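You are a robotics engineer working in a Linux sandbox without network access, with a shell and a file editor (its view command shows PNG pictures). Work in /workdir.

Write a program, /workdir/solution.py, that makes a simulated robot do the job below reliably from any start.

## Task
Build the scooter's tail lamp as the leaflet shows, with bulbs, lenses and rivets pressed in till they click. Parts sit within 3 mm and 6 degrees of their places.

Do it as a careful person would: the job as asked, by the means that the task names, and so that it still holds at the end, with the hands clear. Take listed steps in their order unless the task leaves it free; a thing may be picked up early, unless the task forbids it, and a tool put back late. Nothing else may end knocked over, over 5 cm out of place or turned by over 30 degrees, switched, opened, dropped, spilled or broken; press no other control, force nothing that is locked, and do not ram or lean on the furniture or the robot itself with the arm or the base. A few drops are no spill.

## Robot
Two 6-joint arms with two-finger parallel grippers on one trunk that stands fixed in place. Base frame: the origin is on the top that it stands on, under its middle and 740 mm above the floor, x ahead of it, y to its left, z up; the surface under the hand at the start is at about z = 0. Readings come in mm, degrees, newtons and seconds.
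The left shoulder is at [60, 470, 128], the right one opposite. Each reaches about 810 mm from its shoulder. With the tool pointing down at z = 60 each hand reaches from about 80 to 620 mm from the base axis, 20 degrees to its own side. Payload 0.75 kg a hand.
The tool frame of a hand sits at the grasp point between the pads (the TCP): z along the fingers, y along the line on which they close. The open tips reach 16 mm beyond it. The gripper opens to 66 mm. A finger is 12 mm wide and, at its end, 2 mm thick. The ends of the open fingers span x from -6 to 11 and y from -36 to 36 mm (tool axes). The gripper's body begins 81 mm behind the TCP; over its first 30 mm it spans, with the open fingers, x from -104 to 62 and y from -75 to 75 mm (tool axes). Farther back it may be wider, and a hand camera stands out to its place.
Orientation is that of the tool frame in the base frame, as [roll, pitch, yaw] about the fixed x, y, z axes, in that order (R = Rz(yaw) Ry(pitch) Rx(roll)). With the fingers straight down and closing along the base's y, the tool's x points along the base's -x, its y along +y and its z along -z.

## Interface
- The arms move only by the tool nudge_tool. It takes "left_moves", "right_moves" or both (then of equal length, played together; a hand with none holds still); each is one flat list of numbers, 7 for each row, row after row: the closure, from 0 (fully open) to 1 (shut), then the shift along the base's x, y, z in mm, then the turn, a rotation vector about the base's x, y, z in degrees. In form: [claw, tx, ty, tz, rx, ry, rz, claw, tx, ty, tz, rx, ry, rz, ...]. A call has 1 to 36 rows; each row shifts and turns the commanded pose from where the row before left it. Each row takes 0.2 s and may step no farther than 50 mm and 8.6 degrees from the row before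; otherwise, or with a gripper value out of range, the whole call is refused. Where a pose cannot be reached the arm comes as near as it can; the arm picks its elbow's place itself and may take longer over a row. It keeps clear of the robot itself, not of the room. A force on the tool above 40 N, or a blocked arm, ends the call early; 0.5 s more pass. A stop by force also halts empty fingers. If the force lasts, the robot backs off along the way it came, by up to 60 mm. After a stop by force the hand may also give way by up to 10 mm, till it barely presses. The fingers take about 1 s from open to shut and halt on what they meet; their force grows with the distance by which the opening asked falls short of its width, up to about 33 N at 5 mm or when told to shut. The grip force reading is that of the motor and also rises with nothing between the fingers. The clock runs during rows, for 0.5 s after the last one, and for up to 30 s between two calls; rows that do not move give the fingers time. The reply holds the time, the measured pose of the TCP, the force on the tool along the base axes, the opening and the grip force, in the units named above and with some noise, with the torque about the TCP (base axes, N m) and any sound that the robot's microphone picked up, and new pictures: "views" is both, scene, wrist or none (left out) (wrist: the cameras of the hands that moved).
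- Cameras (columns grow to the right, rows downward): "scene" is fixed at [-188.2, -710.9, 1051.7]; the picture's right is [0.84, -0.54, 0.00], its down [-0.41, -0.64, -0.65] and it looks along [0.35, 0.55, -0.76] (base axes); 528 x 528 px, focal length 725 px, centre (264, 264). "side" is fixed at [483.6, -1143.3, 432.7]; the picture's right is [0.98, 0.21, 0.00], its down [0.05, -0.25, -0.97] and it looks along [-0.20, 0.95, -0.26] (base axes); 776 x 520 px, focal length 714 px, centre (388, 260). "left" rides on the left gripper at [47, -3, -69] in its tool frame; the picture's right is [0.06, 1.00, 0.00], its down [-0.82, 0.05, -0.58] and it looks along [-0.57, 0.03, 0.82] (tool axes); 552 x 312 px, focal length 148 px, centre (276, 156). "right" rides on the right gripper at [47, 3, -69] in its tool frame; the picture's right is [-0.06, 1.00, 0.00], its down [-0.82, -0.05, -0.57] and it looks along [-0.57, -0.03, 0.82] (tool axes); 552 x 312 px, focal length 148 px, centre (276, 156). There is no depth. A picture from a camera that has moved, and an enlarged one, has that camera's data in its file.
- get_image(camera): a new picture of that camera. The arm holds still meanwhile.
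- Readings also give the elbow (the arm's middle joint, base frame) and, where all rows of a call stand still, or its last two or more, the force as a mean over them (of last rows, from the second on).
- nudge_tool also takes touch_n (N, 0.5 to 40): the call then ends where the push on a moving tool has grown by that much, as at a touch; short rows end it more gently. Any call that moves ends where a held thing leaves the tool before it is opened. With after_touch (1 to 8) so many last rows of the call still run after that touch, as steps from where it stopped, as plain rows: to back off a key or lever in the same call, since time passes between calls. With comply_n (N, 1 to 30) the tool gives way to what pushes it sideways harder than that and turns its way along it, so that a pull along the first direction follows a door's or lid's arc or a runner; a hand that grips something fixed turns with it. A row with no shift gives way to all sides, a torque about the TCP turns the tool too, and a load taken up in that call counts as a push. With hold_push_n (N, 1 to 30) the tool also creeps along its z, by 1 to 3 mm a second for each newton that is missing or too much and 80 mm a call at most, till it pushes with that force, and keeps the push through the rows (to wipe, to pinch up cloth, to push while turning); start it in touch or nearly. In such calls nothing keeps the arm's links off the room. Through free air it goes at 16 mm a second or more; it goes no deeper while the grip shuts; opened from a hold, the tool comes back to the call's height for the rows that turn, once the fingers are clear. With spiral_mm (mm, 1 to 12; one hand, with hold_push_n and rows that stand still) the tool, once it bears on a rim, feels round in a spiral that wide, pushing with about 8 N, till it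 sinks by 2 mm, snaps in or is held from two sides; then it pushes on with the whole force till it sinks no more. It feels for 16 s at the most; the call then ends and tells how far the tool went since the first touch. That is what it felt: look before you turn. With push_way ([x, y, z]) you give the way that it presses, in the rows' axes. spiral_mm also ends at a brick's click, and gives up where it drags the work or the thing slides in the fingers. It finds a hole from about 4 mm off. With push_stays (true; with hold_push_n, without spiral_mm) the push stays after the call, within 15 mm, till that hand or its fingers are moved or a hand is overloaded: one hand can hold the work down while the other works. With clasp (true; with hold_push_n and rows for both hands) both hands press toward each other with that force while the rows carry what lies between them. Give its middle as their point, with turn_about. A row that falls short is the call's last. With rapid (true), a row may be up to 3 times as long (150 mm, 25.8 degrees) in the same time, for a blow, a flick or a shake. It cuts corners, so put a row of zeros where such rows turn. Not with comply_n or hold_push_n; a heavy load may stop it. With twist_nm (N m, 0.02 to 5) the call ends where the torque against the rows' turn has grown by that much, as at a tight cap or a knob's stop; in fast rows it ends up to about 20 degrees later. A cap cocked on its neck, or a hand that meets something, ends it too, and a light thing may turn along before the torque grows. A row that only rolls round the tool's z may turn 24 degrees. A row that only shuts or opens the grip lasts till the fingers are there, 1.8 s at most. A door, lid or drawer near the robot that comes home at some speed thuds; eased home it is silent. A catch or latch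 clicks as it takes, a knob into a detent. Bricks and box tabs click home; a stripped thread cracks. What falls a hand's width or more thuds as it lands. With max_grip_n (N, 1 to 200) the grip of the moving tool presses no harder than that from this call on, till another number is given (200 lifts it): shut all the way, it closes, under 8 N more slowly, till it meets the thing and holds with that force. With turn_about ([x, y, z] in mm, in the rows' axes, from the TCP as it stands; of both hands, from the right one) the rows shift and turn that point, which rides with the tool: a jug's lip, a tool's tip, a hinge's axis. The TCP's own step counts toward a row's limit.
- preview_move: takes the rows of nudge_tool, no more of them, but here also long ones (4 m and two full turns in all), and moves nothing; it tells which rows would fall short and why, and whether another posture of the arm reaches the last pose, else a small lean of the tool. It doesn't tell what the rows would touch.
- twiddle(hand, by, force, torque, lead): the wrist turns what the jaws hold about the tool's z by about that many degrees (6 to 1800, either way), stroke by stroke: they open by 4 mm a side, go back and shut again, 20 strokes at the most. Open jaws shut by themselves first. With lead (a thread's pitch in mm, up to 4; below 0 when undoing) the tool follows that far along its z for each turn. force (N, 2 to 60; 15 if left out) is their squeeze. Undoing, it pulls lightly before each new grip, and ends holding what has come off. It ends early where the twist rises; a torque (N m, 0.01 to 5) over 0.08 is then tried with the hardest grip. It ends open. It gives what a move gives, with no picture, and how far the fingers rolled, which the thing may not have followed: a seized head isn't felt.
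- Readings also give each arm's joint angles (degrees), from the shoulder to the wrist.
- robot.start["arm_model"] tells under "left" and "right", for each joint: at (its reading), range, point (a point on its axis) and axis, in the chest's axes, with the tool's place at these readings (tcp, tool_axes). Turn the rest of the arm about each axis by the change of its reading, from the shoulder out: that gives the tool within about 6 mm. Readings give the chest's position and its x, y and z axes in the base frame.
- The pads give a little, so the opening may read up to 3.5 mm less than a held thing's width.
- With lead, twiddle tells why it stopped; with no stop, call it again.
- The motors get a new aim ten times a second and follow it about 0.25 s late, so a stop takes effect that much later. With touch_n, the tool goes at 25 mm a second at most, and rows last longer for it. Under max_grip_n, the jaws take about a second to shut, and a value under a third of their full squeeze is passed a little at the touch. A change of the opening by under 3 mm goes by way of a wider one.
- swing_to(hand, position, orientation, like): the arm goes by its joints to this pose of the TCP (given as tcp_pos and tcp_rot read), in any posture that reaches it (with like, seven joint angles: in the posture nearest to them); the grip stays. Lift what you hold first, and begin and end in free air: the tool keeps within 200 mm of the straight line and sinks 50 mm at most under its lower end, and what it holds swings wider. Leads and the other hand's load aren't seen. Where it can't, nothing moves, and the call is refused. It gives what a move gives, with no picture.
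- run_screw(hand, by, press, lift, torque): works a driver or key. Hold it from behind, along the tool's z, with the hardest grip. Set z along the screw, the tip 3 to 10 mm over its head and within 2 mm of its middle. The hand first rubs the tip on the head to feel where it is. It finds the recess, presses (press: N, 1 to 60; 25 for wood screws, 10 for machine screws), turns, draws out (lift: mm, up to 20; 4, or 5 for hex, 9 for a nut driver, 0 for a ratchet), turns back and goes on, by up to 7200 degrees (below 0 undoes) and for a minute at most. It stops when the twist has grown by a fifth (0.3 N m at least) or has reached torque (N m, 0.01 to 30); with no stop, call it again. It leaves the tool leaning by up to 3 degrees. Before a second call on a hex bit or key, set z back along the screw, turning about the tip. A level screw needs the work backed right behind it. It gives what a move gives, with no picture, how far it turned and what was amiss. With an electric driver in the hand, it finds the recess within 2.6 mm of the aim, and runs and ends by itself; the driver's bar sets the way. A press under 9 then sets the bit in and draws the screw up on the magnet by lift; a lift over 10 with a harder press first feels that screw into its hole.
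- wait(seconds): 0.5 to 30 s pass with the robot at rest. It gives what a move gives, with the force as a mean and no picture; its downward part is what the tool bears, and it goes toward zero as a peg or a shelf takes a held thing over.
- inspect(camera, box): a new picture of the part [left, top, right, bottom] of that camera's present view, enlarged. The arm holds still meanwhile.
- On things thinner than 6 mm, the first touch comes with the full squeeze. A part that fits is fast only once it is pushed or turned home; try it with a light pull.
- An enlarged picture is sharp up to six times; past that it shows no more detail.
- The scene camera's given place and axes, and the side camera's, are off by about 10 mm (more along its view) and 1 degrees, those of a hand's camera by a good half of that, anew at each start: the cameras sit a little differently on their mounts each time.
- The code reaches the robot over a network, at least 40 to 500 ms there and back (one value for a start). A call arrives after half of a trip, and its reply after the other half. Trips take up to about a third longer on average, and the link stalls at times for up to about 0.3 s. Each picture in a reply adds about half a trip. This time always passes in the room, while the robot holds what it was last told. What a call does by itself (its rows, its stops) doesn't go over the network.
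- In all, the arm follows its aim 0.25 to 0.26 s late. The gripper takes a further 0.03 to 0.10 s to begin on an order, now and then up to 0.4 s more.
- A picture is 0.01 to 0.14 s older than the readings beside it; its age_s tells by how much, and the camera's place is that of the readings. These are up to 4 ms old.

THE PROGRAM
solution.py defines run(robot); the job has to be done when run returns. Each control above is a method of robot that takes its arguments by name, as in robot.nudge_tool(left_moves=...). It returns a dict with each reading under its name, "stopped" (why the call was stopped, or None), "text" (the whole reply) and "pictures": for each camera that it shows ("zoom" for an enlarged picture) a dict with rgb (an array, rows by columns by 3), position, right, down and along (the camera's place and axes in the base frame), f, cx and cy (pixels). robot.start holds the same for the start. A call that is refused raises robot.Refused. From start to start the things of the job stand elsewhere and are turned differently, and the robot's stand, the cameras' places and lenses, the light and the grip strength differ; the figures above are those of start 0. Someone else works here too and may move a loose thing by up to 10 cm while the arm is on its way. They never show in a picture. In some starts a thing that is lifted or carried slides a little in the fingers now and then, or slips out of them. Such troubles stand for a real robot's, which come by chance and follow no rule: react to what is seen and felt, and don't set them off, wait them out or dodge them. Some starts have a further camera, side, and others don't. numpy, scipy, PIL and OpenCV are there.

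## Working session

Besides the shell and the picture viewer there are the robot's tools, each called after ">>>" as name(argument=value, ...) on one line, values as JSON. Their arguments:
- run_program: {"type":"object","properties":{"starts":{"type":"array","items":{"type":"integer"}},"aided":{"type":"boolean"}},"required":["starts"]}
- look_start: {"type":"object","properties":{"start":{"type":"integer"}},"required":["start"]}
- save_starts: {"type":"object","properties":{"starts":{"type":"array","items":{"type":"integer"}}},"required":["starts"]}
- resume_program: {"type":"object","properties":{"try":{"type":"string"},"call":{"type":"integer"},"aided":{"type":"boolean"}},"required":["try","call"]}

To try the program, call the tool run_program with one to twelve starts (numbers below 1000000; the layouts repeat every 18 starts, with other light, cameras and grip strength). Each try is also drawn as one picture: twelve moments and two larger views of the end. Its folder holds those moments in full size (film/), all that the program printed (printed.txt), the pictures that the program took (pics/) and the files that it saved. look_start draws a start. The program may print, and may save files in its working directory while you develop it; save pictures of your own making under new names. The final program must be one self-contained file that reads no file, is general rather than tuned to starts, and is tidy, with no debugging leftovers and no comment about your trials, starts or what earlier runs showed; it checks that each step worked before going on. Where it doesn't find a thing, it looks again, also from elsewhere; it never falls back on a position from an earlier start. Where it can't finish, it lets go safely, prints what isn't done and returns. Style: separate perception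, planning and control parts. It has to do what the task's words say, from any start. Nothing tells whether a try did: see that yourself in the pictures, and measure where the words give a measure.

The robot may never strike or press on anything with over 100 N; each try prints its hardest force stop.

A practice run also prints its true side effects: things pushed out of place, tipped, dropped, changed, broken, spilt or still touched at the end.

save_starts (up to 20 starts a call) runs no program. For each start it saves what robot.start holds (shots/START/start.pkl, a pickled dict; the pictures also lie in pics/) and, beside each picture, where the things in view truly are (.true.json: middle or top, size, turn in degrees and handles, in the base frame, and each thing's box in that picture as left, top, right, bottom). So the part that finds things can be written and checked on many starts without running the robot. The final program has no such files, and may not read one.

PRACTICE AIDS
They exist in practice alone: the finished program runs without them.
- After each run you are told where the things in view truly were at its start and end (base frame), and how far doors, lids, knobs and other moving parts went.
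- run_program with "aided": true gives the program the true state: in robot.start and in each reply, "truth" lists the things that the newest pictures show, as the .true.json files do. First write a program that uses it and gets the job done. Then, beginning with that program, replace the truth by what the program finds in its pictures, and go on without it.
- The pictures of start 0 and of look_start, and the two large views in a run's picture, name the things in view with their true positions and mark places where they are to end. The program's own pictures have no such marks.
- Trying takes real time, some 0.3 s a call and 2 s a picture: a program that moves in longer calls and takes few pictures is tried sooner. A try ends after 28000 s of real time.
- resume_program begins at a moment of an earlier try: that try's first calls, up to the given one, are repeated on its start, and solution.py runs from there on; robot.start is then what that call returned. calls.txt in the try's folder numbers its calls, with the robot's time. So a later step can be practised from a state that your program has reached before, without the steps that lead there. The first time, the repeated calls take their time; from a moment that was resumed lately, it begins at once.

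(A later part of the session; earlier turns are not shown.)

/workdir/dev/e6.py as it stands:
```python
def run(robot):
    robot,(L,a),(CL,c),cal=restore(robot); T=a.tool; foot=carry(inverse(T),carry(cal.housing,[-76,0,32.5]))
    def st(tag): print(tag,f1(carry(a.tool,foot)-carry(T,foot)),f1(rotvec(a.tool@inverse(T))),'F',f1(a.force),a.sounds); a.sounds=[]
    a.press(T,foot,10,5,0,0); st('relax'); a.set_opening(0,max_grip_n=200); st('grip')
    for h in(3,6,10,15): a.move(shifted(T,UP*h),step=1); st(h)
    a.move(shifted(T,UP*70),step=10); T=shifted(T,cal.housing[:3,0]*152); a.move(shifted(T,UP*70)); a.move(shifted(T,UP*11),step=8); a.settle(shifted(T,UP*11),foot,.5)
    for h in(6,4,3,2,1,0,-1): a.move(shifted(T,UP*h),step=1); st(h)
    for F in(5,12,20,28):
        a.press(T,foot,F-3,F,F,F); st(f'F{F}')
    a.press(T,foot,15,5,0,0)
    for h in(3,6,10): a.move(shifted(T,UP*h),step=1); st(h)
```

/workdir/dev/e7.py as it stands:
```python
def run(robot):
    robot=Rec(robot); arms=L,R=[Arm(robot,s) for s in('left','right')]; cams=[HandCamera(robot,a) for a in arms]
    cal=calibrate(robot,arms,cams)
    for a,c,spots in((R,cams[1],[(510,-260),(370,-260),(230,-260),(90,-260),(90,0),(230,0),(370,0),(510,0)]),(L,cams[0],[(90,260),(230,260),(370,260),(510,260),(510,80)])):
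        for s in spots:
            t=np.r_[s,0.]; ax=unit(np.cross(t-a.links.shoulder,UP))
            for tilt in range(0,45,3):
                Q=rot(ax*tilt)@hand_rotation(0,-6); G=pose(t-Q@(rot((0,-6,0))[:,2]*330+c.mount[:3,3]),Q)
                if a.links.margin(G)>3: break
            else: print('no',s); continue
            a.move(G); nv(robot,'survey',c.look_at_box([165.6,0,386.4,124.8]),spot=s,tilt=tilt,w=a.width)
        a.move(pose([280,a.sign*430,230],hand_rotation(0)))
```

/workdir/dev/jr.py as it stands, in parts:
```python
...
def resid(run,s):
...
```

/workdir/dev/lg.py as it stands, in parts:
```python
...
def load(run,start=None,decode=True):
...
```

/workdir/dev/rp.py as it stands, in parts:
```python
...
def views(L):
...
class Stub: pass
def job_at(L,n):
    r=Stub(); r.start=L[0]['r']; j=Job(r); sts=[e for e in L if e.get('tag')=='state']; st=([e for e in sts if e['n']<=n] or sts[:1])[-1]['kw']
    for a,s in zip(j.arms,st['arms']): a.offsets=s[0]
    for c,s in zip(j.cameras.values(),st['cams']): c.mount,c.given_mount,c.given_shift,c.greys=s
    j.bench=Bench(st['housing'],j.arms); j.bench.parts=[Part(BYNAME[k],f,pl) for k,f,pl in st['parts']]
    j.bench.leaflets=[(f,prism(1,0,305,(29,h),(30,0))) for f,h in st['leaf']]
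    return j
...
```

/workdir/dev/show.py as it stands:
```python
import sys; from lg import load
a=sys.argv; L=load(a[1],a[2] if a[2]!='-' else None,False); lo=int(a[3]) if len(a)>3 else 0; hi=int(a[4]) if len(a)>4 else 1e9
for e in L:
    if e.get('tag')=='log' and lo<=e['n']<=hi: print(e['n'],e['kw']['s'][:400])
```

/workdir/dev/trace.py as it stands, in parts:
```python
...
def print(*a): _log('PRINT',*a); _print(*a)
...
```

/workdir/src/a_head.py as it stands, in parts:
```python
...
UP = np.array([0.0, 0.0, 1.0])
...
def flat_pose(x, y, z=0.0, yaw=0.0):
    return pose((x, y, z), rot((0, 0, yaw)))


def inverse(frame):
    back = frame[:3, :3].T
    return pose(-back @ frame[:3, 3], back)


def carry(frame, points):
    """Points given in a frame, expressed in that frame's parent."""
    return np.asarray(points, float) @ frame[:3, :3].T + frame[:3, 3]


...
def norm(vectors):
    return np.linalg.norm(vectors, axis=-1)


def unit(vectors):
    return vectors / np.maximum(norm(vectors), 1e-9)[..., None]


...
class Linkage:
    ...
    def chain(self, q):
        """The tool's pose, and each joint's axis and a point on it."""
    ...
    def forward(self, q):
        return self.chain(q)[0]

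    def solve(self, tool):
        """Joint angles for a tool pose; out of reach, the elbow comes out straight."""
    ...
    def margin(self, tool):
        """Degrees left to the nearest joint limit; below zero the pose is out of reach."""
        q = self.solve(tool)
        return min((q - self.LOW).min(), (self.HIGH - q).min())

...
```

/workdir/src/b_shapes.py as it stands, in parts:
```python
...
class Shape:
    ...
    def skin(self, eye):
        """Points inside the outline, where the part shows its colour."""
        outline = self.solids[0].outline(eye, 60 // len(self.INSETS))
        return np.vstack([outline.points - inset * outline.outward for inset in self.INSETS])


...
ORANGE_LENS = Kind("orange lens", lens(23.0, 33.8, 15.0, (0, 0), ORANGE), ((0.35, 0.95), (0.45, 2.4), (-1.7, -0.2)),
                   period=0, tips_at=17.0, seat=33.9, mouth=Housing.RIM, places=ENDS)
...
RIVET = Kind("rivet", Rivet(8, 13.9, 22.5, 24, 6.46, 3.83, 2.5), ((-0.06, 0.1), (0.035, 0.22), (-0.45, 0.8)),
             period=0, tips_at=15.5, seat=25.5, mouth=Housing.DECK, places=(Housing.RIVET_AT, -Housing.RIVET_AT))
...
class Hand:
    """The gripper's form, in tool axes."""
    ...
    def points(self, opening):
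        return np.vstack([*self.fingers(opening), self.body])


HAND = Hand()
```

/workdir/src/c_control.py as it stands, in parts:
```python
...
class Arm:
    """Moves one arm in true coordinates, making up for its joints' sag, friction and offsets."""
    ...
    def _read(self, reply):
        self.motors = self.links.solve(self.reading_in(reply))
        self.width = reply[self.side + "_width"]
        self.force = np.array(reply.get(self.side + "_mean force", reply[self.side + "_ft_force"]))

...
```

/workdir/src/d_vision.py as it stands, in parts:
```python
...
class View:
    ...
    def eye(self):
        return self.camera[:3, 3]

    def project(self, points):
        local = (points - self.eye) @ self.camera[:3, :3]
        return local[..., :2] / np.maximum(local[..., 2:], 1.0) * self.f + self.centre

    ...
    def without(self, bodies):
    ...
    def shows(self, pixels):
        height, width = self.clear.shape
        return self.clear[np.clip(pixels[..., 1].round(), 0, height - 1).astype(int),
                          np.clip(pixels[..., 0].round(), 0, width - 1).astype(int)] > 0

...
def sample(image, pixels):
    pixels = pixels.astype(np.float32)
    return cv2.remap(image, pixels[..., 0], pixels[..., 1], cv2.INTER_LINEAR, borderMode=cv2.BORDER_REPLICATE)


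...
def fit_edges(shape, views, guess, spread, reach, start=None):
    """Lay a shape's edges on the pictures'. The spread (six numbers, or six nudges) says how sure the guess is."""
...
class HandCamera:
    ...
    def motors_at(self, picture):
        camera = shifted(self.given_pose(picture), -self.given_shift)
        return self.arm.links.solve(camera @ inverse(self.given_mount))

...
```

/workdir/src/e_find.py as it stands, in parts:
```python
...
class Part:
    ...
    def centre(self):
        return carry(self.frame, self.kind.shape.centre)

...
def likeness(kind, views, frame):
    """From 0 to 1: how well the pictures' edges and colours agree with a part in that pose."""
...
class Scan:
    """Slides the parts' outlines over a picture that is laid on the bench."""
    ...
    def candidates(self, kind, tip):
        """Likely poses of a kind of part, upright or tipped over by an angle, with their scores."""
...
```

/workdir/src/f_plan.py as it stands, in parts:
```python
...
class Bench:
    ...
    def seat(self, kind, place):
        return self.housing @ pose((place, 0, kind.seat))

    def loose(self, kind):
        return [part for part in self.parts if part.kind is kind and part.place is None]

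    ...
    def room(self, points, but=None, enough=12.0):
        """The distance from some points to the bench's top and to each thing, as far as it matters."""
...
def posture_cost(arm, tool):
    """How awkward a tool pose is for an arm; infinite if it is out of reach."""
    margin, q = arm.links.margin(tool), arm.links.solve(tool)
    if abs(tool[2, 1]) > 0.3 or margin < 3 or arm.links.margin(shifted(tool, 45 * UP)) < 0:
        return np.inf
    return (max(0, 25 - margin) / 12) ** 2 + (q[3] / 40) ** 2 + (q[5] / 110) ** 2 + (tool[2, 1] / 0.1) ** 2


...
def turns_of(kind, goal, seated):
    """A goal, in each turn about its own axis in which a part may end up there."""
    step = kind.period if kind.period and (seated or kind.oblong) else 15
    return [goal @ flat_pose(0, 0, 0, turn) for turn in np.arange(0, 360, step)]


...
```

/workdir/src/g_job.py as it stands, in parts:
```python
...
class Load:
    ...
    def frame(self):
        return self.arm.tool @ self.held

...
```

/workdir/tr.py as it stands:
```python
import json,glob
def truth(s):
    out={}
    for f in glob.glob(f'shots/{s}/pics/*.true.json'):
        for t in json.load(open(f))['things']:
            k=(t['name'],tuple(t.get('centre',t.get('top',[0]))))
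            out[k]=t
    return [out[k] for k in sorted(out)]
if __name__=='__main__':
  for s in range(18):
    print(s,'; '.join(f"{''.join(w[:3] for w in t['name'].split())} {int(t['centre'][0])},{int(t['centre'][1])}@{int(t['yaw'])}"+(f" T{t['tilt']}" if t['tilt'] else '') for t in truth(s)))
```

```bash
cd /workdir && cat dev/plot.py | head -30; cat > /tmp/v.py <<'E'
from jr import *
for run,s,k,lo,hi in [(14,36,'l',203,210),(14,37,'l',286,289),(14,45,'r',289,292)]:
    for d in resid(run,s)[k]:
        if lo<=d['n']<=hi:
            sag=Arm.SAG+Arm.SAG_PER_NM*d['load']; T=d['Q'][-1]
            print(d['n'])
            for jn in range(3): print('   j',jn,'from',round(d['q0'][jn]-sag[jn]-T[jn],2),'cmds',(d['Q'][-8:,jn]-T[jn]),'end',round(d['q'][jn]-sag[jn]-T[jn],2))
E
./py /tmp/v.py
```

```text
import numpy as np,cv2
COL=[(255,0,0),(0,0,255),(0,150,0),(200,0,200),(0,160,200),(0,0,0)]
def plot(panels,out,w=1400,h=150,cols=1,line=True):
    ims=[]
    for name,series in panels:
        im=np.full((h,w,3),255,np.uint8)
        series=[(np.arange(len(s)),np.array(s)) if not isinstance(s,tuple) else (np.array(s[0]),np.array(s[1])) for s in series]
        X=np.concatenate([s[0] for s in series]);Y=np.concatenate([s[1] for s in series])
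        lo,hi=np.nanmin(Y),np.nanmax(Y)+1e-9; x0,x1=X.min(),X.max()+1e-9
        if lo<0<hi: y=int(h-8-(0-lo)/(hi-lo)*(h-16)); cv2.line(im,(0,y),(w,y),(200,200,200))
        for (x,y),c in zip(series,COL*5):
            ok=np.isfinite(y)
            P=np.c_[10+(x[ok]-x0)/(x1-x0)*(w-20),h-8-(y[ok]-lo)/(hi-lo)*(h-16)].astype(np.int32)
            if line: cv2.polylines(im,[P],False,c,1,cv2.LINE_AA)
            for p in P: cv2.circle(im,tuple(int(v) for v in p),2,c,-1)
        cv2.putText(im,f'{name} y[{lo:.2f},{hi:.2f}] x[{x0:.1f},{x1:.1f}]',(5,14),0,0.45,(0,0,0),1,cv2.LINE_AA); im[-1]=0; im[:,-1]=0
        ims.append(im)
    while len(ims)%cols: ims.append(ims[0]*0)
    cv2.imwrite(out,np.vstack([np.hstack(ims[i:i+cols]) for i in range(0,len(ims),cols)]))Traceback (most recent call last):
  File "/tmp/v.py", line 3, in <module>
    for d in resid(run,s)[k]:
             ~~~~~~~~~~~~^^^
KeyError: 'l'
```

```bash
cd /workdir && sed -i "s/'l'/'left'/g; s/,'r',/,'right',/" /tmp/v.py && ./py /tmp/v.py
```

```text
203
   j 0 from -0.12 cmds [0.3  0.28 0.3  0.31 0.3  0.31 0.3  0.  ] end 0.05
   j 1 from -4.13 cmds [-1.65 -0.91 -0.13  0.36  0.59  0.68  0.68  0.  ] end 0.06
   j 2 from -3.81 cmds [-1.28 -0.63 -0.03  0.29  0.47  0.52  0.52  0.  ] end 0.23
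204
   j 0 from 0.05 cmds [-0.12 -0.26 -0.32 -0.31  0.  ] end 0.04
   j 1 from 0.05 cmds [-0.29 -0.63 -0.69 -0.68  0.  ] end -0.17
   j 2 from 0.22 cmds [-0.36 -0.45 -0.53 -0.52  0.  ] end 0.04
205
   j 0 from 0.04 cmds [-0.06 -0.14 -0.24 -0.3  -0.32  0.  ] end 0.01
   j 1 from -0.07 cmds [0.23 0.54 0.66 0.68 0.67 0.  ] end 0.18
   j 2 from -0.29 cmds [0.3  0.37 0.45 0.52 0.52 0.  ] end 0.17
206
   j 0 from 0.05 cmds [-0.02 -0.1  -0.16 -0.24 -0.3  -0.31 -0.32  0.  ] end -0.01
   j 1 from 0.09 cmds [-0.21 -0.5  -0.64 -0.66 -0.67 -0.69 -0.69  0.  ] end -0.17
   j 2 from 1.0 cmds [ 0.32  0.15 -0.01 -0.17 -0.34 -0.5  -0.5   0.  ] end 0.11
208
   j 0 from 2.22 cmds [ 0.9   0.45  0.01 -0.37 -0.3  -0.3  -0.3   0.  ] end -0.13
   j 1 from -2.71 cmds [-0.96 -0.41  0.13  0.68  0.68  0.68  0.68  0.  ] end 0.14
   j 2 from -1.07 cmds [-0.15  0.07  0.3   0.54  0.52  0.52  0.52  0.  ] end 0.02
210
   j 0 from -0.13 cmds [0.23 0.23 0.25 0.29 0.31 0.31 0.31 0.  ] end -0.0
   j 1 from -4.01 cmds [-1.6  -0.86 -0.11  0.36  0.6   0.68  0.68  0.  ] end 0.02
   j 2 from -3.86 cmds [-1.27 -0.63 -0.01  0.33  0.48  0.53  0.54  0.  ] end 0.14
286
   j 0 from -0.2 cmds [0.33 0.31 0.25 0.2  0.18 0.17 0.17 0.  ] end 0.18
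   j 1 from -1.98 cmds [-0.52 -0.11  0.36  0.7   0.85  0.9   0.9   0.  ] end -0.18
   j 2 from -6.71 cmds [-2.06 -1.06 -0.19  0.23  0.45  0.55  0.54  0.  ] end 0.74
287
   j 0 from 0.18 cmds [-0.21 -0.27 -0.32 -0.32  0.  ] end 0.04
   j 1 from -0.18 cmds [0.8  0.84 0.9  0.9  0.  ] end -0.07
   j 2 from 0.73 cmds [-0.07 -0.26 -0.5  -0.48  0.  ] end -0.09
288
   j 0 from 0.08 cmds [-0.15 -0.29 -0.32 -0.31  0.  ] end -0.02
   j 1 from 0.06 cmds [-0.52 -0.9  -0.92 -0.91  0.  ] end -0.11
   j 2 from -0.45 cmds [0.23 0.4  0.57 0.52 0.  ] end 0.37
289
   j 0 from -0.2 cmds [0.17 0.22 0.28 0.31 0.31 0.  ] end 0.08
   j 1 from -0.33 cmds [0.66 0.75 0.82 0.9  0.9  0.  ] end -0.39
   j 2 from 1.08 cmds [ 0.3   0.01 -0.25 -0.52 -0.51  0.  ] end 0.56
289
   j 0 from -0.37 cmds [0.23 0.25 0.27 0.29 0.3  0.31 0.31 0.  ] end 0.09
   j 1 from -2.48 cmds [-0.33  0.01  0.44  0.74  0.88  0.91  0.94  0.  ] end 0.01
   j 2 from -5.23 cmds [-2.38 -1.28 -0.35  0.15  0.41  0.52  0.46  0.  ] end 0.22
290
   j 0 from 0.09 cmds [-0.28 -0.32 -0.31  0.  ] end -0.04
   j 1 from 0.01 cmds [0.08 0.14 0.18 0.  ] end -0.11
   j 2 from 0.22 cmds [-0.42 -0.51 -0.58  0.  ] end 0.18
291
   j 0 from -0.07 cmds [0.15 0.29 0.31 0.31 0.  ] end -0.01
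   j 1 from 0.07 cmds [-0.43 -0.86 -0.9  -0.88  0.  ] end -0.13
   j 2 from -0.19 cmds [0.4  0.41 0.48 0.46 0.  ] end 0.25
292
   j 0 from 0.05 cmds [-0.04 -0.13 -0.22 -0.3  -0.31 -0.31  0.  ] end -0.07
   j 1 from -0.86 cmds [0.22 0.4  0.58 0.74 0.91 0.94 0.  ] end 0.52
   j 2 from 1.7 cmds [ 0.85  0.5   0.14 -0.19 -0.53 -0.57  0.  ] end -0.82
```

```bash
cd /workdir && cat > /tmp/v.py <<'E'
from jr import *
for run,s,k,lo,hi in [(14,36,'left',201,211),(14,45,'right',287,292)]:
    L=load(run,s,False); j=job_at(L,lo); a=[a for a in j.arms if a.side==k][0]; print(a.offsets)
    D={d['n']:d for d in resid(run,s)[k]}
    for e in L:
        if lo<=e['n']<=hi and e['name']=='nudge_tool':
            r=e['r']; a._read(r); d=D.get(e['n'])
            print(e['n'],r['time_s'],r[k+'_tcp_pos'],r[k+'_tcp_rot'],r[k+'_joint angles'],a.motors, d and d['Q'][-1]+Arm.SAG+Arm.SAG_PER_NM*d['load'])
        if lo<=e['n']<=hi and e['name']=='inspect': print('   pic',j.cameras[a].motors_at(e['r']['pictures']['zoom']))
E
./py /tmp/v.py
```

```text
[-1.56  0.58 -0.7   2.32 -1.    0.5 ]
201 440.6 [434.9, 225.4, 81.2] [-177.6, 8.9, 153.0] [32.4, 16.4, 0.0, 97.4, 1.8, 57.3, 4.4] [-32.43  27.55  86.2   -1.85  57.18  -4.37] [-32.34  27.38  86.22  -1.51  57.54  -4.79]
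   pic [-32.44  27.59  86.14  -1.75  57.19  -4.46]
203 444.4 [433.7, 229.4, 31.7] [-178.0, 8.2, 153.7] [32.3, 20.5, 0.0, 101.5, 1.4, 49.7, 5.0] [-32.26  31.74  90.23  -1.5   49.67  -4.93] [-32.31  31.69  90.    -1.41  49.45  -4.91]
204 446.1 [437.2, 226.9, 34.8] [-177.8, 9.4, 153.8] [32.3, 20.4, 0.0, 101.2, 1.6, 49.0, 5.0] [-32.27  31.52  90.05  -1.59  48.87  -4.94] [-32.31  31.69  90.01  -1.42  49.45  -4.91]
205 448.1 [434.3, 229.2, 30.5] [-178.1, 8.6, 153.6] [32.3, 20.5, 0.0, 101.8, 1.4, 49.0, 4.9] [-32.3   31.77  90.51  -1.34  48.99  -4.96] [-32.31  31.59  90.34  -1.41  49.21  -4.92]
206 450.3 [437.1, 225.9, 36.7] [-177.8, 9.2, 153.6] [32.3, 20.4, 0.0, 100.7, 1.6, 49.6, 4.8] [-32.37  31.51  89.62  -1.63  49.51  -4.83] [-32.35  31.67  89.5   -1.42  49.97  -4.94]
207 453.2 [436.7, 225.6, 107.6] [-177.7, 9.3, 152.9] [32.3, 14.6, 0.0, 94.7, 1.7, 61.4, 4.3] [-32.33  25.76  83.49  -1.65  61.29  -4.37] None
208 457.6 [434.4, 228.5, 80.5] [-179.2, 7.8, -176.7] [34.7, 17.4, 0.0, 95.8, -4.7, 60.2, 40.0] [-34.69  28.61  84.58   4.79  60.24 -40.07] [-34.56  28.47  84.56   4.53  60.16 -39.72]
   pic [-34.68  28.59  84.64   4.8   60.11 -40.07]
210 461.6 [435.1, 229.0, 32.3] [-179.0, 8.0, -176.7] [34.6, 21.4, 0.0, 99.8, -5.3, 52.0, 40.8] [-34.56  32.64  88.58   5.22  51.95 -40.76] [-34.56  32.62  88.44   5.23  52.19 -40.94]
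211 463.3 [435.5, 228.5, 32.2] [-178.8, 8.2, -176.6] [34.6, 21.4, 0.0, 99.8, -5.2, 51.7, 40.8] [-34.57  32.61  88.68   5.21  51.61 -40.87] None
[ 0.08 -0.11 -0.12 -0.55  1.89 -2.01]
287 654.7 [465.2, -38.2, 70.9] [-179.9, 11.2, -92.6] [44.3, 48.3, 0.0, 44.8, 7.7, 78.8, -44.1] [ 44.28  59.46  33.71   7.71  78.64 -44.09] [ 44.51  59.18  33.61   7.74  78.54 -44.06]
   pic [ 44.31  59.39  33.85   7.7   78.5  -44.06]
289 658.7 [463.6, -32.7, 18.4] [-179.6, 11.6, -91.9] [44.7, 50.6, 0.0, 50.5, 8.1, 70.2, -45.5] [ 44.74  61.94  39.16   8.12  70.32 -45.49] [ 44.65  61.94  38.94   8.01  70.55 -45.31]
290 660.2 [466.1, -33.1, 19.9] [-179.2, 11.8, -92.3] [44.6, 50.6, 0.0, 50.2, 7.9, 70.1, -45.2] [ 44.61  61.83  39.12   7.92  70.01 -45.13] [ 44.65  61.94  38.94   8.01  70.55 -45.31]
291 662.0 [462.9, -34.8, 19.3] [-179.8, 11.3, -92.2] [44.7, 50.4, 0.0, 50.9, 8.0, 70.5, -45.3] [ 44.67  61.62  39.56   8.01  70.56 -45.23] [ 44.68  61.76  39.31   8.02  70.35 -45.3 ]
292 664.1 [467.6, -31.8, 18.8] [-179.6, 11.5, -92.1] [44.6, 51.7, 0.0, 48.4, 8.0, 71.4, -45.3] [ 44.55  63.    37.04   7.99  71.44 -45.29] [ 44.62  62.48  37.86   7.99  71.09 -45.27]
```

```bash
cd /workdir && cat > dev/jr2.py <<'E'
from jr import *
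def table(runs):
  rows=[]
  for run,s in runs:
    L=load(run,s,False); r=Stub(); r.start=L[0]['r']; E={e['n']:e for e in L if e['name']=='nudge_tool'}
    for k,D in resid(run,s).items():
        lk=Arm(r,k).links
        for d in D:
            sag=Arm.SAG+Arm.SAG_PER_NM*d['load']; T=d['Q'][-1]+sag; tool,ax,pt=lk.chain(T); p=carry(tool,Hand.PAD)
            e=carry(lk.forward(d['q']),Hand.PAD)-p; mv=p-carry(lk.forward(d['q0']),Hand.PAD); J=np.radians(np.cross(ax,p-pt)).T
            kind='small' if norm(mv)<6 else 'down' if mv[2]<-12 and norm(mv[:2])<12 and len(d['Q'])>7 else 'other'
            rows.append(dict(run=run,s=s,k=k,n=d['n'],kind=kind,e=e,J=J,b=d['Q'][-2]-d['Q'][-1],q=T,rad=unit((p-lk.shoulder)*(1,1,0)),heard=E[d['n']]['r'].get('heard')))
  return rows
def fit(R,sag=True):
    A=np.vstack([np.c_[r['J']*r['b'],r['J']][:,[0,1,2,3,4,6,7,8,10] if sag else [0,1,2,3,4]] for r in R]); y=np.concatenate([r['e'] for r in R])
    x=least_squares(lambda x:np.r_[A@x-y,x*2],np.zeros(A.shape[1]),loss='soft_l1').x; return x,y,y-A@x
if __name__=='__main__':
  runs=eval(sys.argv[1]); rows=table(runs)
  for kind in('down','small','other'):
    R=[r for r in rows if r['kind']==kind and norm(r['e'])<4.5]; x,y,z=fit(R); print(kind,len(R),x,y.std().round(2),z.std().round(2))
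  for run,s in runs:
    for k in('left','right'):
        R=[r for r in rows if r['kind']=='down' and r['s']==s and r['k']==k and norm(r['e'])<4.5]
        if R: x,y,z=fit(R); e=np.array([(r['e']@r['rad'],r['e']@np.cross(UP,r['rad']),r['e'][2]) for r in R]); print(s,k[0],len(R),e.mean(0),e.std(0),x)
E
./py dev/jr2.py "[(9,0),(12,3),(12,8),(14,36),(14,37),(14,45),(14,48)]"
```

```text
down 127 [ 0.18  0.17  0.25  0.27 -0.02 -0.   -0.17  0.1  -0.06] 1.05 0.82
small 485 [-0.06  0.02  0.11  0.07  0.44 -0.01 -0.07  0.08 -0.11] 0.73 0.68
other 865 [ 0.31  0.04  0.18  0.68 -0.1  -0.01 -0.03  0.02 -0.03] 1.11 0.9
0 l 5 [ 0.3   0.18 -0.15] [0.25 0.42 0.87] [-0.02  0.14 -0.01  0.16  0.    0.02  0.   -0.04 -0.03]
0 r 5 [-0.95 -0.19 -0.82] [0.61 0.72 1.33] [-0.02  0.19  0.06  0.22 -0.02 -0.03 -0.08  0.06  0.1 ]
3 l 4 [-1.23  0.3  -0.78] [0.22 1.04 0.34] [ 0.34  0.11  0.04  0.19 -0.03 -0.01 -0.03  0.06  0.18]
3 r 7 [-0.94 -0.09 -0.34] [1.02 0.38 0.65] [ 0.02 -0.1   0.11  0.07 -0.02 -0.02  0.01  0.1   0.04]
8 l 9 [-0.98 -0.21 -0.87] [0.45 0.44 1.21] [ 0.01 -0.06  0.09 -0.01 -0.02 -0.02  0.06  0.11  0.02]
8 r 4 [-1.21  0.25 -0.67] [0.89 0.35 1.62] [-0.08 -0.13  0.05  0.08 -0.    0.03  0.01  0.18  0.1 ]
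36 l 11 [-0.84  0.11 -0.67] [0.84 0.92 0.6 ] [ 0.22 -0.02  0.01  0.03 -0.   -0.02  0.04  0.1   0.04]
36 r 13 [-1.05 -0.06 -1.04] [1.06 0.7  1.2 ] [ 0.12  0.2   0.1   0.22 -0.05  0.   -0.04  0.01  0.17]
37 l 6 [-1.13  0.43 -0.67] [0.34 1.12 0.58] [ 0.47  0.21  0.03 -0.15 -0.02 -0.01 -0.11  0.05  0.16]
37 r 17 [-1.39  0.1  -0.53] [0.71 0.59 0.76] [ 0.15  0.09  0.06  0.04 -0.01  0.01 -0.12  0.16  0.1 ]
45 l 6 [-1.4   0.56 -0.46] [0.87 0.89 1.34] [ 0.29  0.27  0.11  0.09 -0.02  0.05 -0.18  0.13  0.09]
45 r 20 [-0.73 -0.07 -0.57] [0.71 1.21 1.15] [ 0.28 -0.02  0.06  0.2   0.   -0.01 -0.03  0.18 -0.08]
48 l 7 [-1.34  0.11 -1.11] [0.29 0.81 0.59] [ 0.25  0.13  0.05 -0.02 -0.02 -0.01 -0.04  0.1   0.12]
48 r 13 [-1.13 -0.39 -0.83] [0.84 0.54 0.85] [ 0.04 -0.24  0.07  0.11  0.03 -0.04  0.14  0.16 -0.  ]
```

```bash
cd /workdir && cat > /tmp/v.py <<'E'
from rp import *
L=load(14,48); V=views(L); j=job_at(L,0); print([(p.kind.name,p.centre.round()) for p in j.bench.parts if p.kind is RIVET],len(j.bench.parts))
fr=flat_pose(74,-63)
for v in V[20:]:
    u=v.project(np.array([[75,-62,12.]]))
    if v.shows(u)[0] and v.eye[2]>250:
        w=v.without(j.bench.fixed); sc=Scan(w); print(v.n,v.eye,[(round(s,2),f[:2,3].round()) for s,f in sc.candidates(RIVET,0)])
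        f=fit_edges(RIVET.shape,[v],fr,(3,3,2,.01,.01,.01),3.); eye=carry(inverse(f.frame),v.eye); sk=v.project(carry(f.frame,RIVET.shape.skin(eye)))
        lg=sample(v.logs,sk[None])[0]; print(f.frame[:3,3],f.support,likeness(RIVET,[v],f.frame),np.percentile(np.c_[lg[:,0]-lg[:,1],lg[:,1]-lg[:,2],lg.mean(1)],[10,50,90],axis=0).T.round(3).tolist(),np.median(sample(v.smooth,sk[None])[0],0))
E
./py /tmp/v.py
```

```text
[('rivet', array([  76., -261.,   12.]))] 12
56 [ 88.15   0.06 331.1 ] [(np.float32(0.33), array([ 76., -59.])), (np.float32(0.3), array([  89., -144.])), (np.float32(0.41), array([92., 62.])), (np.float32(0.32), array([114.,  88.])), (np.float32(0.32), array([ 149., -119.])), (np.float32(0.33), array([149., -35.])), (np.float32(0.34), array([131.,  13.])), (np.float32(0.35), array([135.,  64.])), (np.float32(0.31), array([150.,  41.])), (np.float32(0.39), array([186.,   7.])), (np.float32(0.3), array([185.,  15.])), (np.float32(0.3), array([185., 106.]))]
[ 73.58 -63.3    0.11] 0.5263157894736842 0.0 [[-0.066, -0.064, -0.058], [-0.075, -0.072, 0.02], [0.358, 0.393, 0.394]] [254.6  254.26 253.97]
344 [ 87.87   0.27 330.71] [(np.float32(0.31), array([ -9., -65.])), (np.float32(0.34), array([22., 52.])), (np.float32(0.33), array([ 73., -60.])), (np.float32(0.3), array([  90., -142.])), (np.float32(0.43), array([91., 62.])), (np.float32(0.31), array([114.,  88.])), (np.float32(0.32), array([ 148., -230.])), (np.float32(0.3), array([ 171., -238.])), (np.float32(0.31), array([ 148., -121.])), (np.float32(0.34), array([149., -14.])), (np.float32(0.3), array([148., -34.])), (np.float32(0.32), array([144.,  14.])), (np.float32(0.31), array([130.,  14.])), (np.float32(0.31), array([138., 130.])), (np.float32(0.3), array([149., 137.])), (np.float32(0.3), array([185.,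 106.]))]
[ 73.34 -63.36   0.03] 0.5087719298245614 0.0 [[-0.067, -0.064, -0.059], [-0.075, -0.07, 0.012], [0.36, 0.391, 0.394]] [254.39 254.08 253.16]
```

```bash
cd /workdir && for r in 009_start0 010_start0 011_start0 012_start3 012_start8; do echo == $r; grep -i -A7 "orange lens" runs/$r/printed.txt | cut -c1-170 | head -24; done; for s in 37 45 48; do ./py dev/show.py 14 $s | grep -A8 "== orange lens" | grep "took\|pressed orange"; done
```

```text
== 009_start0
== 010_start0
== 011_start0
== 012_start3
== 012_start8
207 took left 141 160 24 lean 10 cost 2.6 w 44.6
218 pressed orange lens err -1.3 0.2 -0.1 u 76 uv -1.0 -0.9 left []
232 took right 160 -30 24 lean 10 cost 2.6 w 44.6
241 pressed orange lens err -0.4 -0.0 0.0 u -76 uv 0.4 -0.3 right ['snap']
252 took left 276 239 24 lean 10 cost 3.1 w 44.6
261 pressed orange lens err -0.7 0.3 0.1 u 76 uv -0.5 -0.6 left ['snap']
270 took right 347 26 24 lean 10 cost 5.6 w 44.9
210 took left 455 152 26 lean 10 cost 2.6 w 44.8
221 pressed orange lens err -0.8 0.0 -0.0 u 76 uv -0.6 -0.4 left []
237 took right 339 -30 25 lean 10 cost 2.7 w 44.8
245 pressed orange lens err -0.1 0.1 0.4 u -76 uv 0.1 0.0 right ['snap']
254 took left 298 276 25 lean 10 cost 4.6 w 44.2
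263 pressed orange lens err -0.9 0.3 0.3 u 76 uv -0.6 -0.7 left ['snap']
273 took right 317 81 25 lean 30 cost 11.4 w 44.8
211 took left 163 172 24 lean 10 cost 2.6 w 44.6
222 pressed orange lens err 0.3 -0.3 0.2 u 76 uv 0.1 0.4 left []
236 took right 341 -30 24 lean 10 cost 2.7 w 44.8
245 pressed orange lens err -0.5 -0.6 0.2 u -76 uv 0.2 -0.7 right ['snap']
254 took left 302 101 24 lean 10 cost 3.1 w 44.8
263 pressed orange lens err -0.2 -0.5 0.3 u 76 uv -0.4 0.4 left ['snap']
273 took left 374 200 24 lean 10 cost 3.5 w 44.8
```

```bash
cd /workdir && for r in "9 0" "10 0" "11 0" "12 3" "12 8"; do echo == $r; ./py dev/show.py $r | awk '/orange lens/{f=1} /red lens/{f=0} f' | grep -i "orange\|snap\|press\|\[\]" | cut -c1-150 | head -14; done; grep -n "index\|lens" dev/e7.py dev/e6.py | head
```

```text
== 9 0
244 == orange lens -76 right 1.7 q 64.8 58.7 42.2 -4.8 70.3 28.1 -> 60.3 21.4 98.4 -0.2 50.2 0.9
254 hover -1.7 -1.6 43.7 -0.1 0.5 -0.2 F 1.7 1.0 -1.1 []
256 above -1.4 0.9 10.0 -0.1 0.3 0.1 F -1.0 -1.2 -0.6 []
257 settled -0.1 -0.0 10.4 0.1 -0.1 0.2 F 1.1 0.3 -0.7 []
258 probe -0.3 0.1 4.3 0.0 -0.2 0.2 F 0.8 0.3 -1.4 []
259 down -0.4 -0.5 0.6 -0.0 -0.2 0.2 F -1.3 -0.8 -0.3 []
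260 press2 -0.3 -0.4 -0.0 0.1 -0.1 -0.3 F 0.6 0.7 4.1 []
261 press5 -0.2 -0.4 -0.0 0.0 -0.2 -0.3 F 0.7 1.1 10.8 []
262 press8 -0.3 -0.4 -0.1 -0.0 -0.1 -0.4 F 0.6 0.9 10.7 []
263 press12 -0.3 -0.3 -0.2 0.1 -0.1 -0.3 F 2.4 2.6 14.8 []
264 press16 -0.4 -0.4 -0.3 -0.1 -0.0 -0.3 F 2.4 3.7 17.1 []
265 press20 -0.4 -0.4 -0.4 -0.1 -0.0 -0.3 F 2.1 3.8 20.2 []
266 press25 -0.4 -0.4 -0.5 -0.1 -0.0 -0.2 F 2.9 5.5 22.5 []
267 relaxed -0.5 -0.6 -0.3 -0.2 -0.0 -0.3 F -0.4 -0.1 0.2 []
== 10 0
== 11 0
== 12 3
232 == orange lens -76 right 1.0 q 58.2 53.8 51.4 1.3 65.0 -7.3 -> 60.4 21.5 98.4 -0.1 50.1 0.5
246 probe 76 -0.6 -0.6 3.4 0.1 -0.1 0.2 F -0.4 -1.6 -1.7 []
247 down3 -0.2 -0.6 4.0 -0.0 0.0 0.1 F -0.7 -3.4 -1.2 []
248 down2 0.2 -0.2 3.8 0.1 -0.1 -0.2 F -1.7 -1.8 -1.6 []
249 down1 -0.4 -0.4 0.6 0.2 -0.1 0.2 F -0.1 -0.5 -3.1 []
250 down0 0.1 0.1 0.5 0.1 0.0 0.0 F -0.5 1.1 -0.7 []
251 down-1 -0.0 -0.3 0.6 0.1 -0.1 0.1 F -1.3 -3.3 -1.2 []
252 press -0.2 -0.3 0.3 -0.0 -0.1 0.1 F 0.2 0.4 11.9 []
253 relaxed -0.1 0.6 0.5 0.3 -0.0 0.1 F 1.5 2.7 0.9 []
254 up1 -0.6 -0.6 0.6 0.0 0.0 -0.3 F 0.4 -1.5 -1.0 []
255 up2 -0.3 0.3 2.5 0.1 0.0 0.2 F 1.0 0.9 1.0 []
261 probe -76 -0.2 -0.3 3.8 0.1 -0.0 0.1 F -0.7 -0.3 -1.2 []
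262 down3 -0.2 0.3 3.5 0.1 0.1 0.1 F -0.4 0.1 0.3 []
263 down2 -0.1 -0.3 1.4 0.1 -0.1 0.1 F -0.3 -1.1 0.8 []
== 12 8
234 == orange lens -76 left 1.6 q -37.3 41.9 74.5 2.6 43.7 -6.8 -> -70.3 56.1 42.3 -2.0 61.7 5.8
251 probe 76 -0.8 -0.2 3.5 -0.0 0.2 -0.1 F -0.3 1.0 -0.7 []
252 down3 -0.5 0.4 2.2 0.1 0.1 0.2 F 0.1 -1.1 -1.5 []
253 down2 0.0 0.0 2.0 0.1 0.0 0.0 F 0.0 0.2 -0.3 []
254 down1 -0.3 0.6 0.2 0.2 -0.0 -0.2 F -0.8 -0.2 -1.4 []
255 down0 0.6 0.2 0.4 0.1 -0.1 0.1 F -0.1 -0.3 -0.2 []
256 down-1 -0.4 -0.4 -0.1 -0.1 0.1 -0.1 F 0.5 -0.6 0.1 []
257 press -0.6 0.1 -0.3 0.1 0.1 -0.2 F 1.1 -2.2 10.8 []
258 relaxed -0.7 -0.0 -0.2 0.1 0.1 -0.2 F 0.3 -0.8 -0.4 []
259 up1 0.7 -0.4 1.1 -0.1 -0.1 0.3 F 1.2 -3.2 0.4 []
260 up2 -0.4 0.0 0.7 -0.0 0.2 0.2 F 0.7 -0.5 -0.9 []
261 up3 0.3 0.6 3.2 0.3 0.0 -0.1 F -0.3 0.7 -0.7 []
268 probe -76 0.3 0.1 5.1 -0.0 -0.1 -0.0 F 0.9 -2.7 0.1 []
269 down3 0.1 -0.5 2.6 -0.1 0.0 0.0 F 0.9 -3.1 0.1 []
```

```bash
cd /workdir && cat > /tmp/v.py <<'E'
from rp import *
L=load(14,36); V=views(L); j=job_at(L,214); v=[v for v in V if v.n==214][0]; held=inverse(v.tool)@v.fits[0]['frame']; b=j.bench; a=j.arms[0]
p=[p for p in b.loose(ORANGE_LENS) if p.centre[0]>400][0]
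for pl in (76,-76):
  print([(round(a.links.margin(g@inverse(held))),round(posture_cost(a,g@inverse(held)),1),float(b.room(carry(g@inverse(held),HAND.points(50)),p).min().round())) for g in turns_of(p.kind,b.seat(p.kind,pl),True)][::2])
print([a.links.solve(g@inverse(held)).round() for g in turns_of(p.kind,b.seat(p.kind,pl),True)][::6])
E
./py /tmp/v.py | sed 's/np.float64//g'; ./py dev/show.py 12 8 | awk '/orange lens/{f=1} /red lens/{f=0} f' | grep -i "orange\|snap" | cut -c1-150 | head
```

```text
[(11, (3.4), 7.0), (-8, inf, 7.0), (19, (2.1), 5.0), (33, (1.3), 4.0), (36, (0.8), 5.0), (39, (0.4), 7.0), (41, (0.1), 7.0), (42, (0.0), 7.0), (41, (0.2), 5.0), (39, (0.5), 4.0), (35, (0.9), 5.0), (32, (1.4), 7.0)]
[(-14, inf, 7.0), (-14, inf, 7.0), (-14, inf, 5.0), (-14, inf, 4.0), (-14, inf, 5.0), (-14, inf, 7.0), (-8, inf, 7.0), (-3, inf, 7.0), (-14, inf, 5.0), (-14, inf, 4.0), (-14, inf, 5.0), (-14, inf, 7.0)]
[array([ -72.,   78.,    0.,    4.,  111., -160.]), array([-68.,  78.,   0.,  -9., 106., 110.]), array([-70.,  74.,   6.,  -4.,  91.,  20.]), array([-74.,  77.,   0.,  10.,  99., -72.])]
234 == orange lens -76 left 1.6 q -37.3 41.9 74.5 2.6 43.7 -6.8 -> -70.3 56.1 42.3 -2.0 61.7 5.8
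273 down-1 0.5 -0.3 0.2 -0.0 -0.2 0.2 F -0.8 2.1 -3.9 ['snap']
301 == orange lens 76 left 0.9 q -37.2 27.2 97.1 -1.6 45.8 7.8 -> -64.0 33.8 79.5 -2.4 56.9 12.6
319 down-1 0.3 -0.1 0.3 0.0 -0.2 0.1 F 0.0 0.9 -0.2 ['snap']
368 down-1 -0.5 -1.6 0.3 -0.4 -0.1 0.1 F 0.4 -2.1 1.4 ['snap']
381 down1 0.1 1.6 -0.3 0.0 0.1 0.1 F -0.4 -0.9 -2.4 ['snap']
405 down-1 1.6 0.1 0.2 0.1 -0.3 -0.3 F 0.9 1.1 -1.7 ['snap']
```

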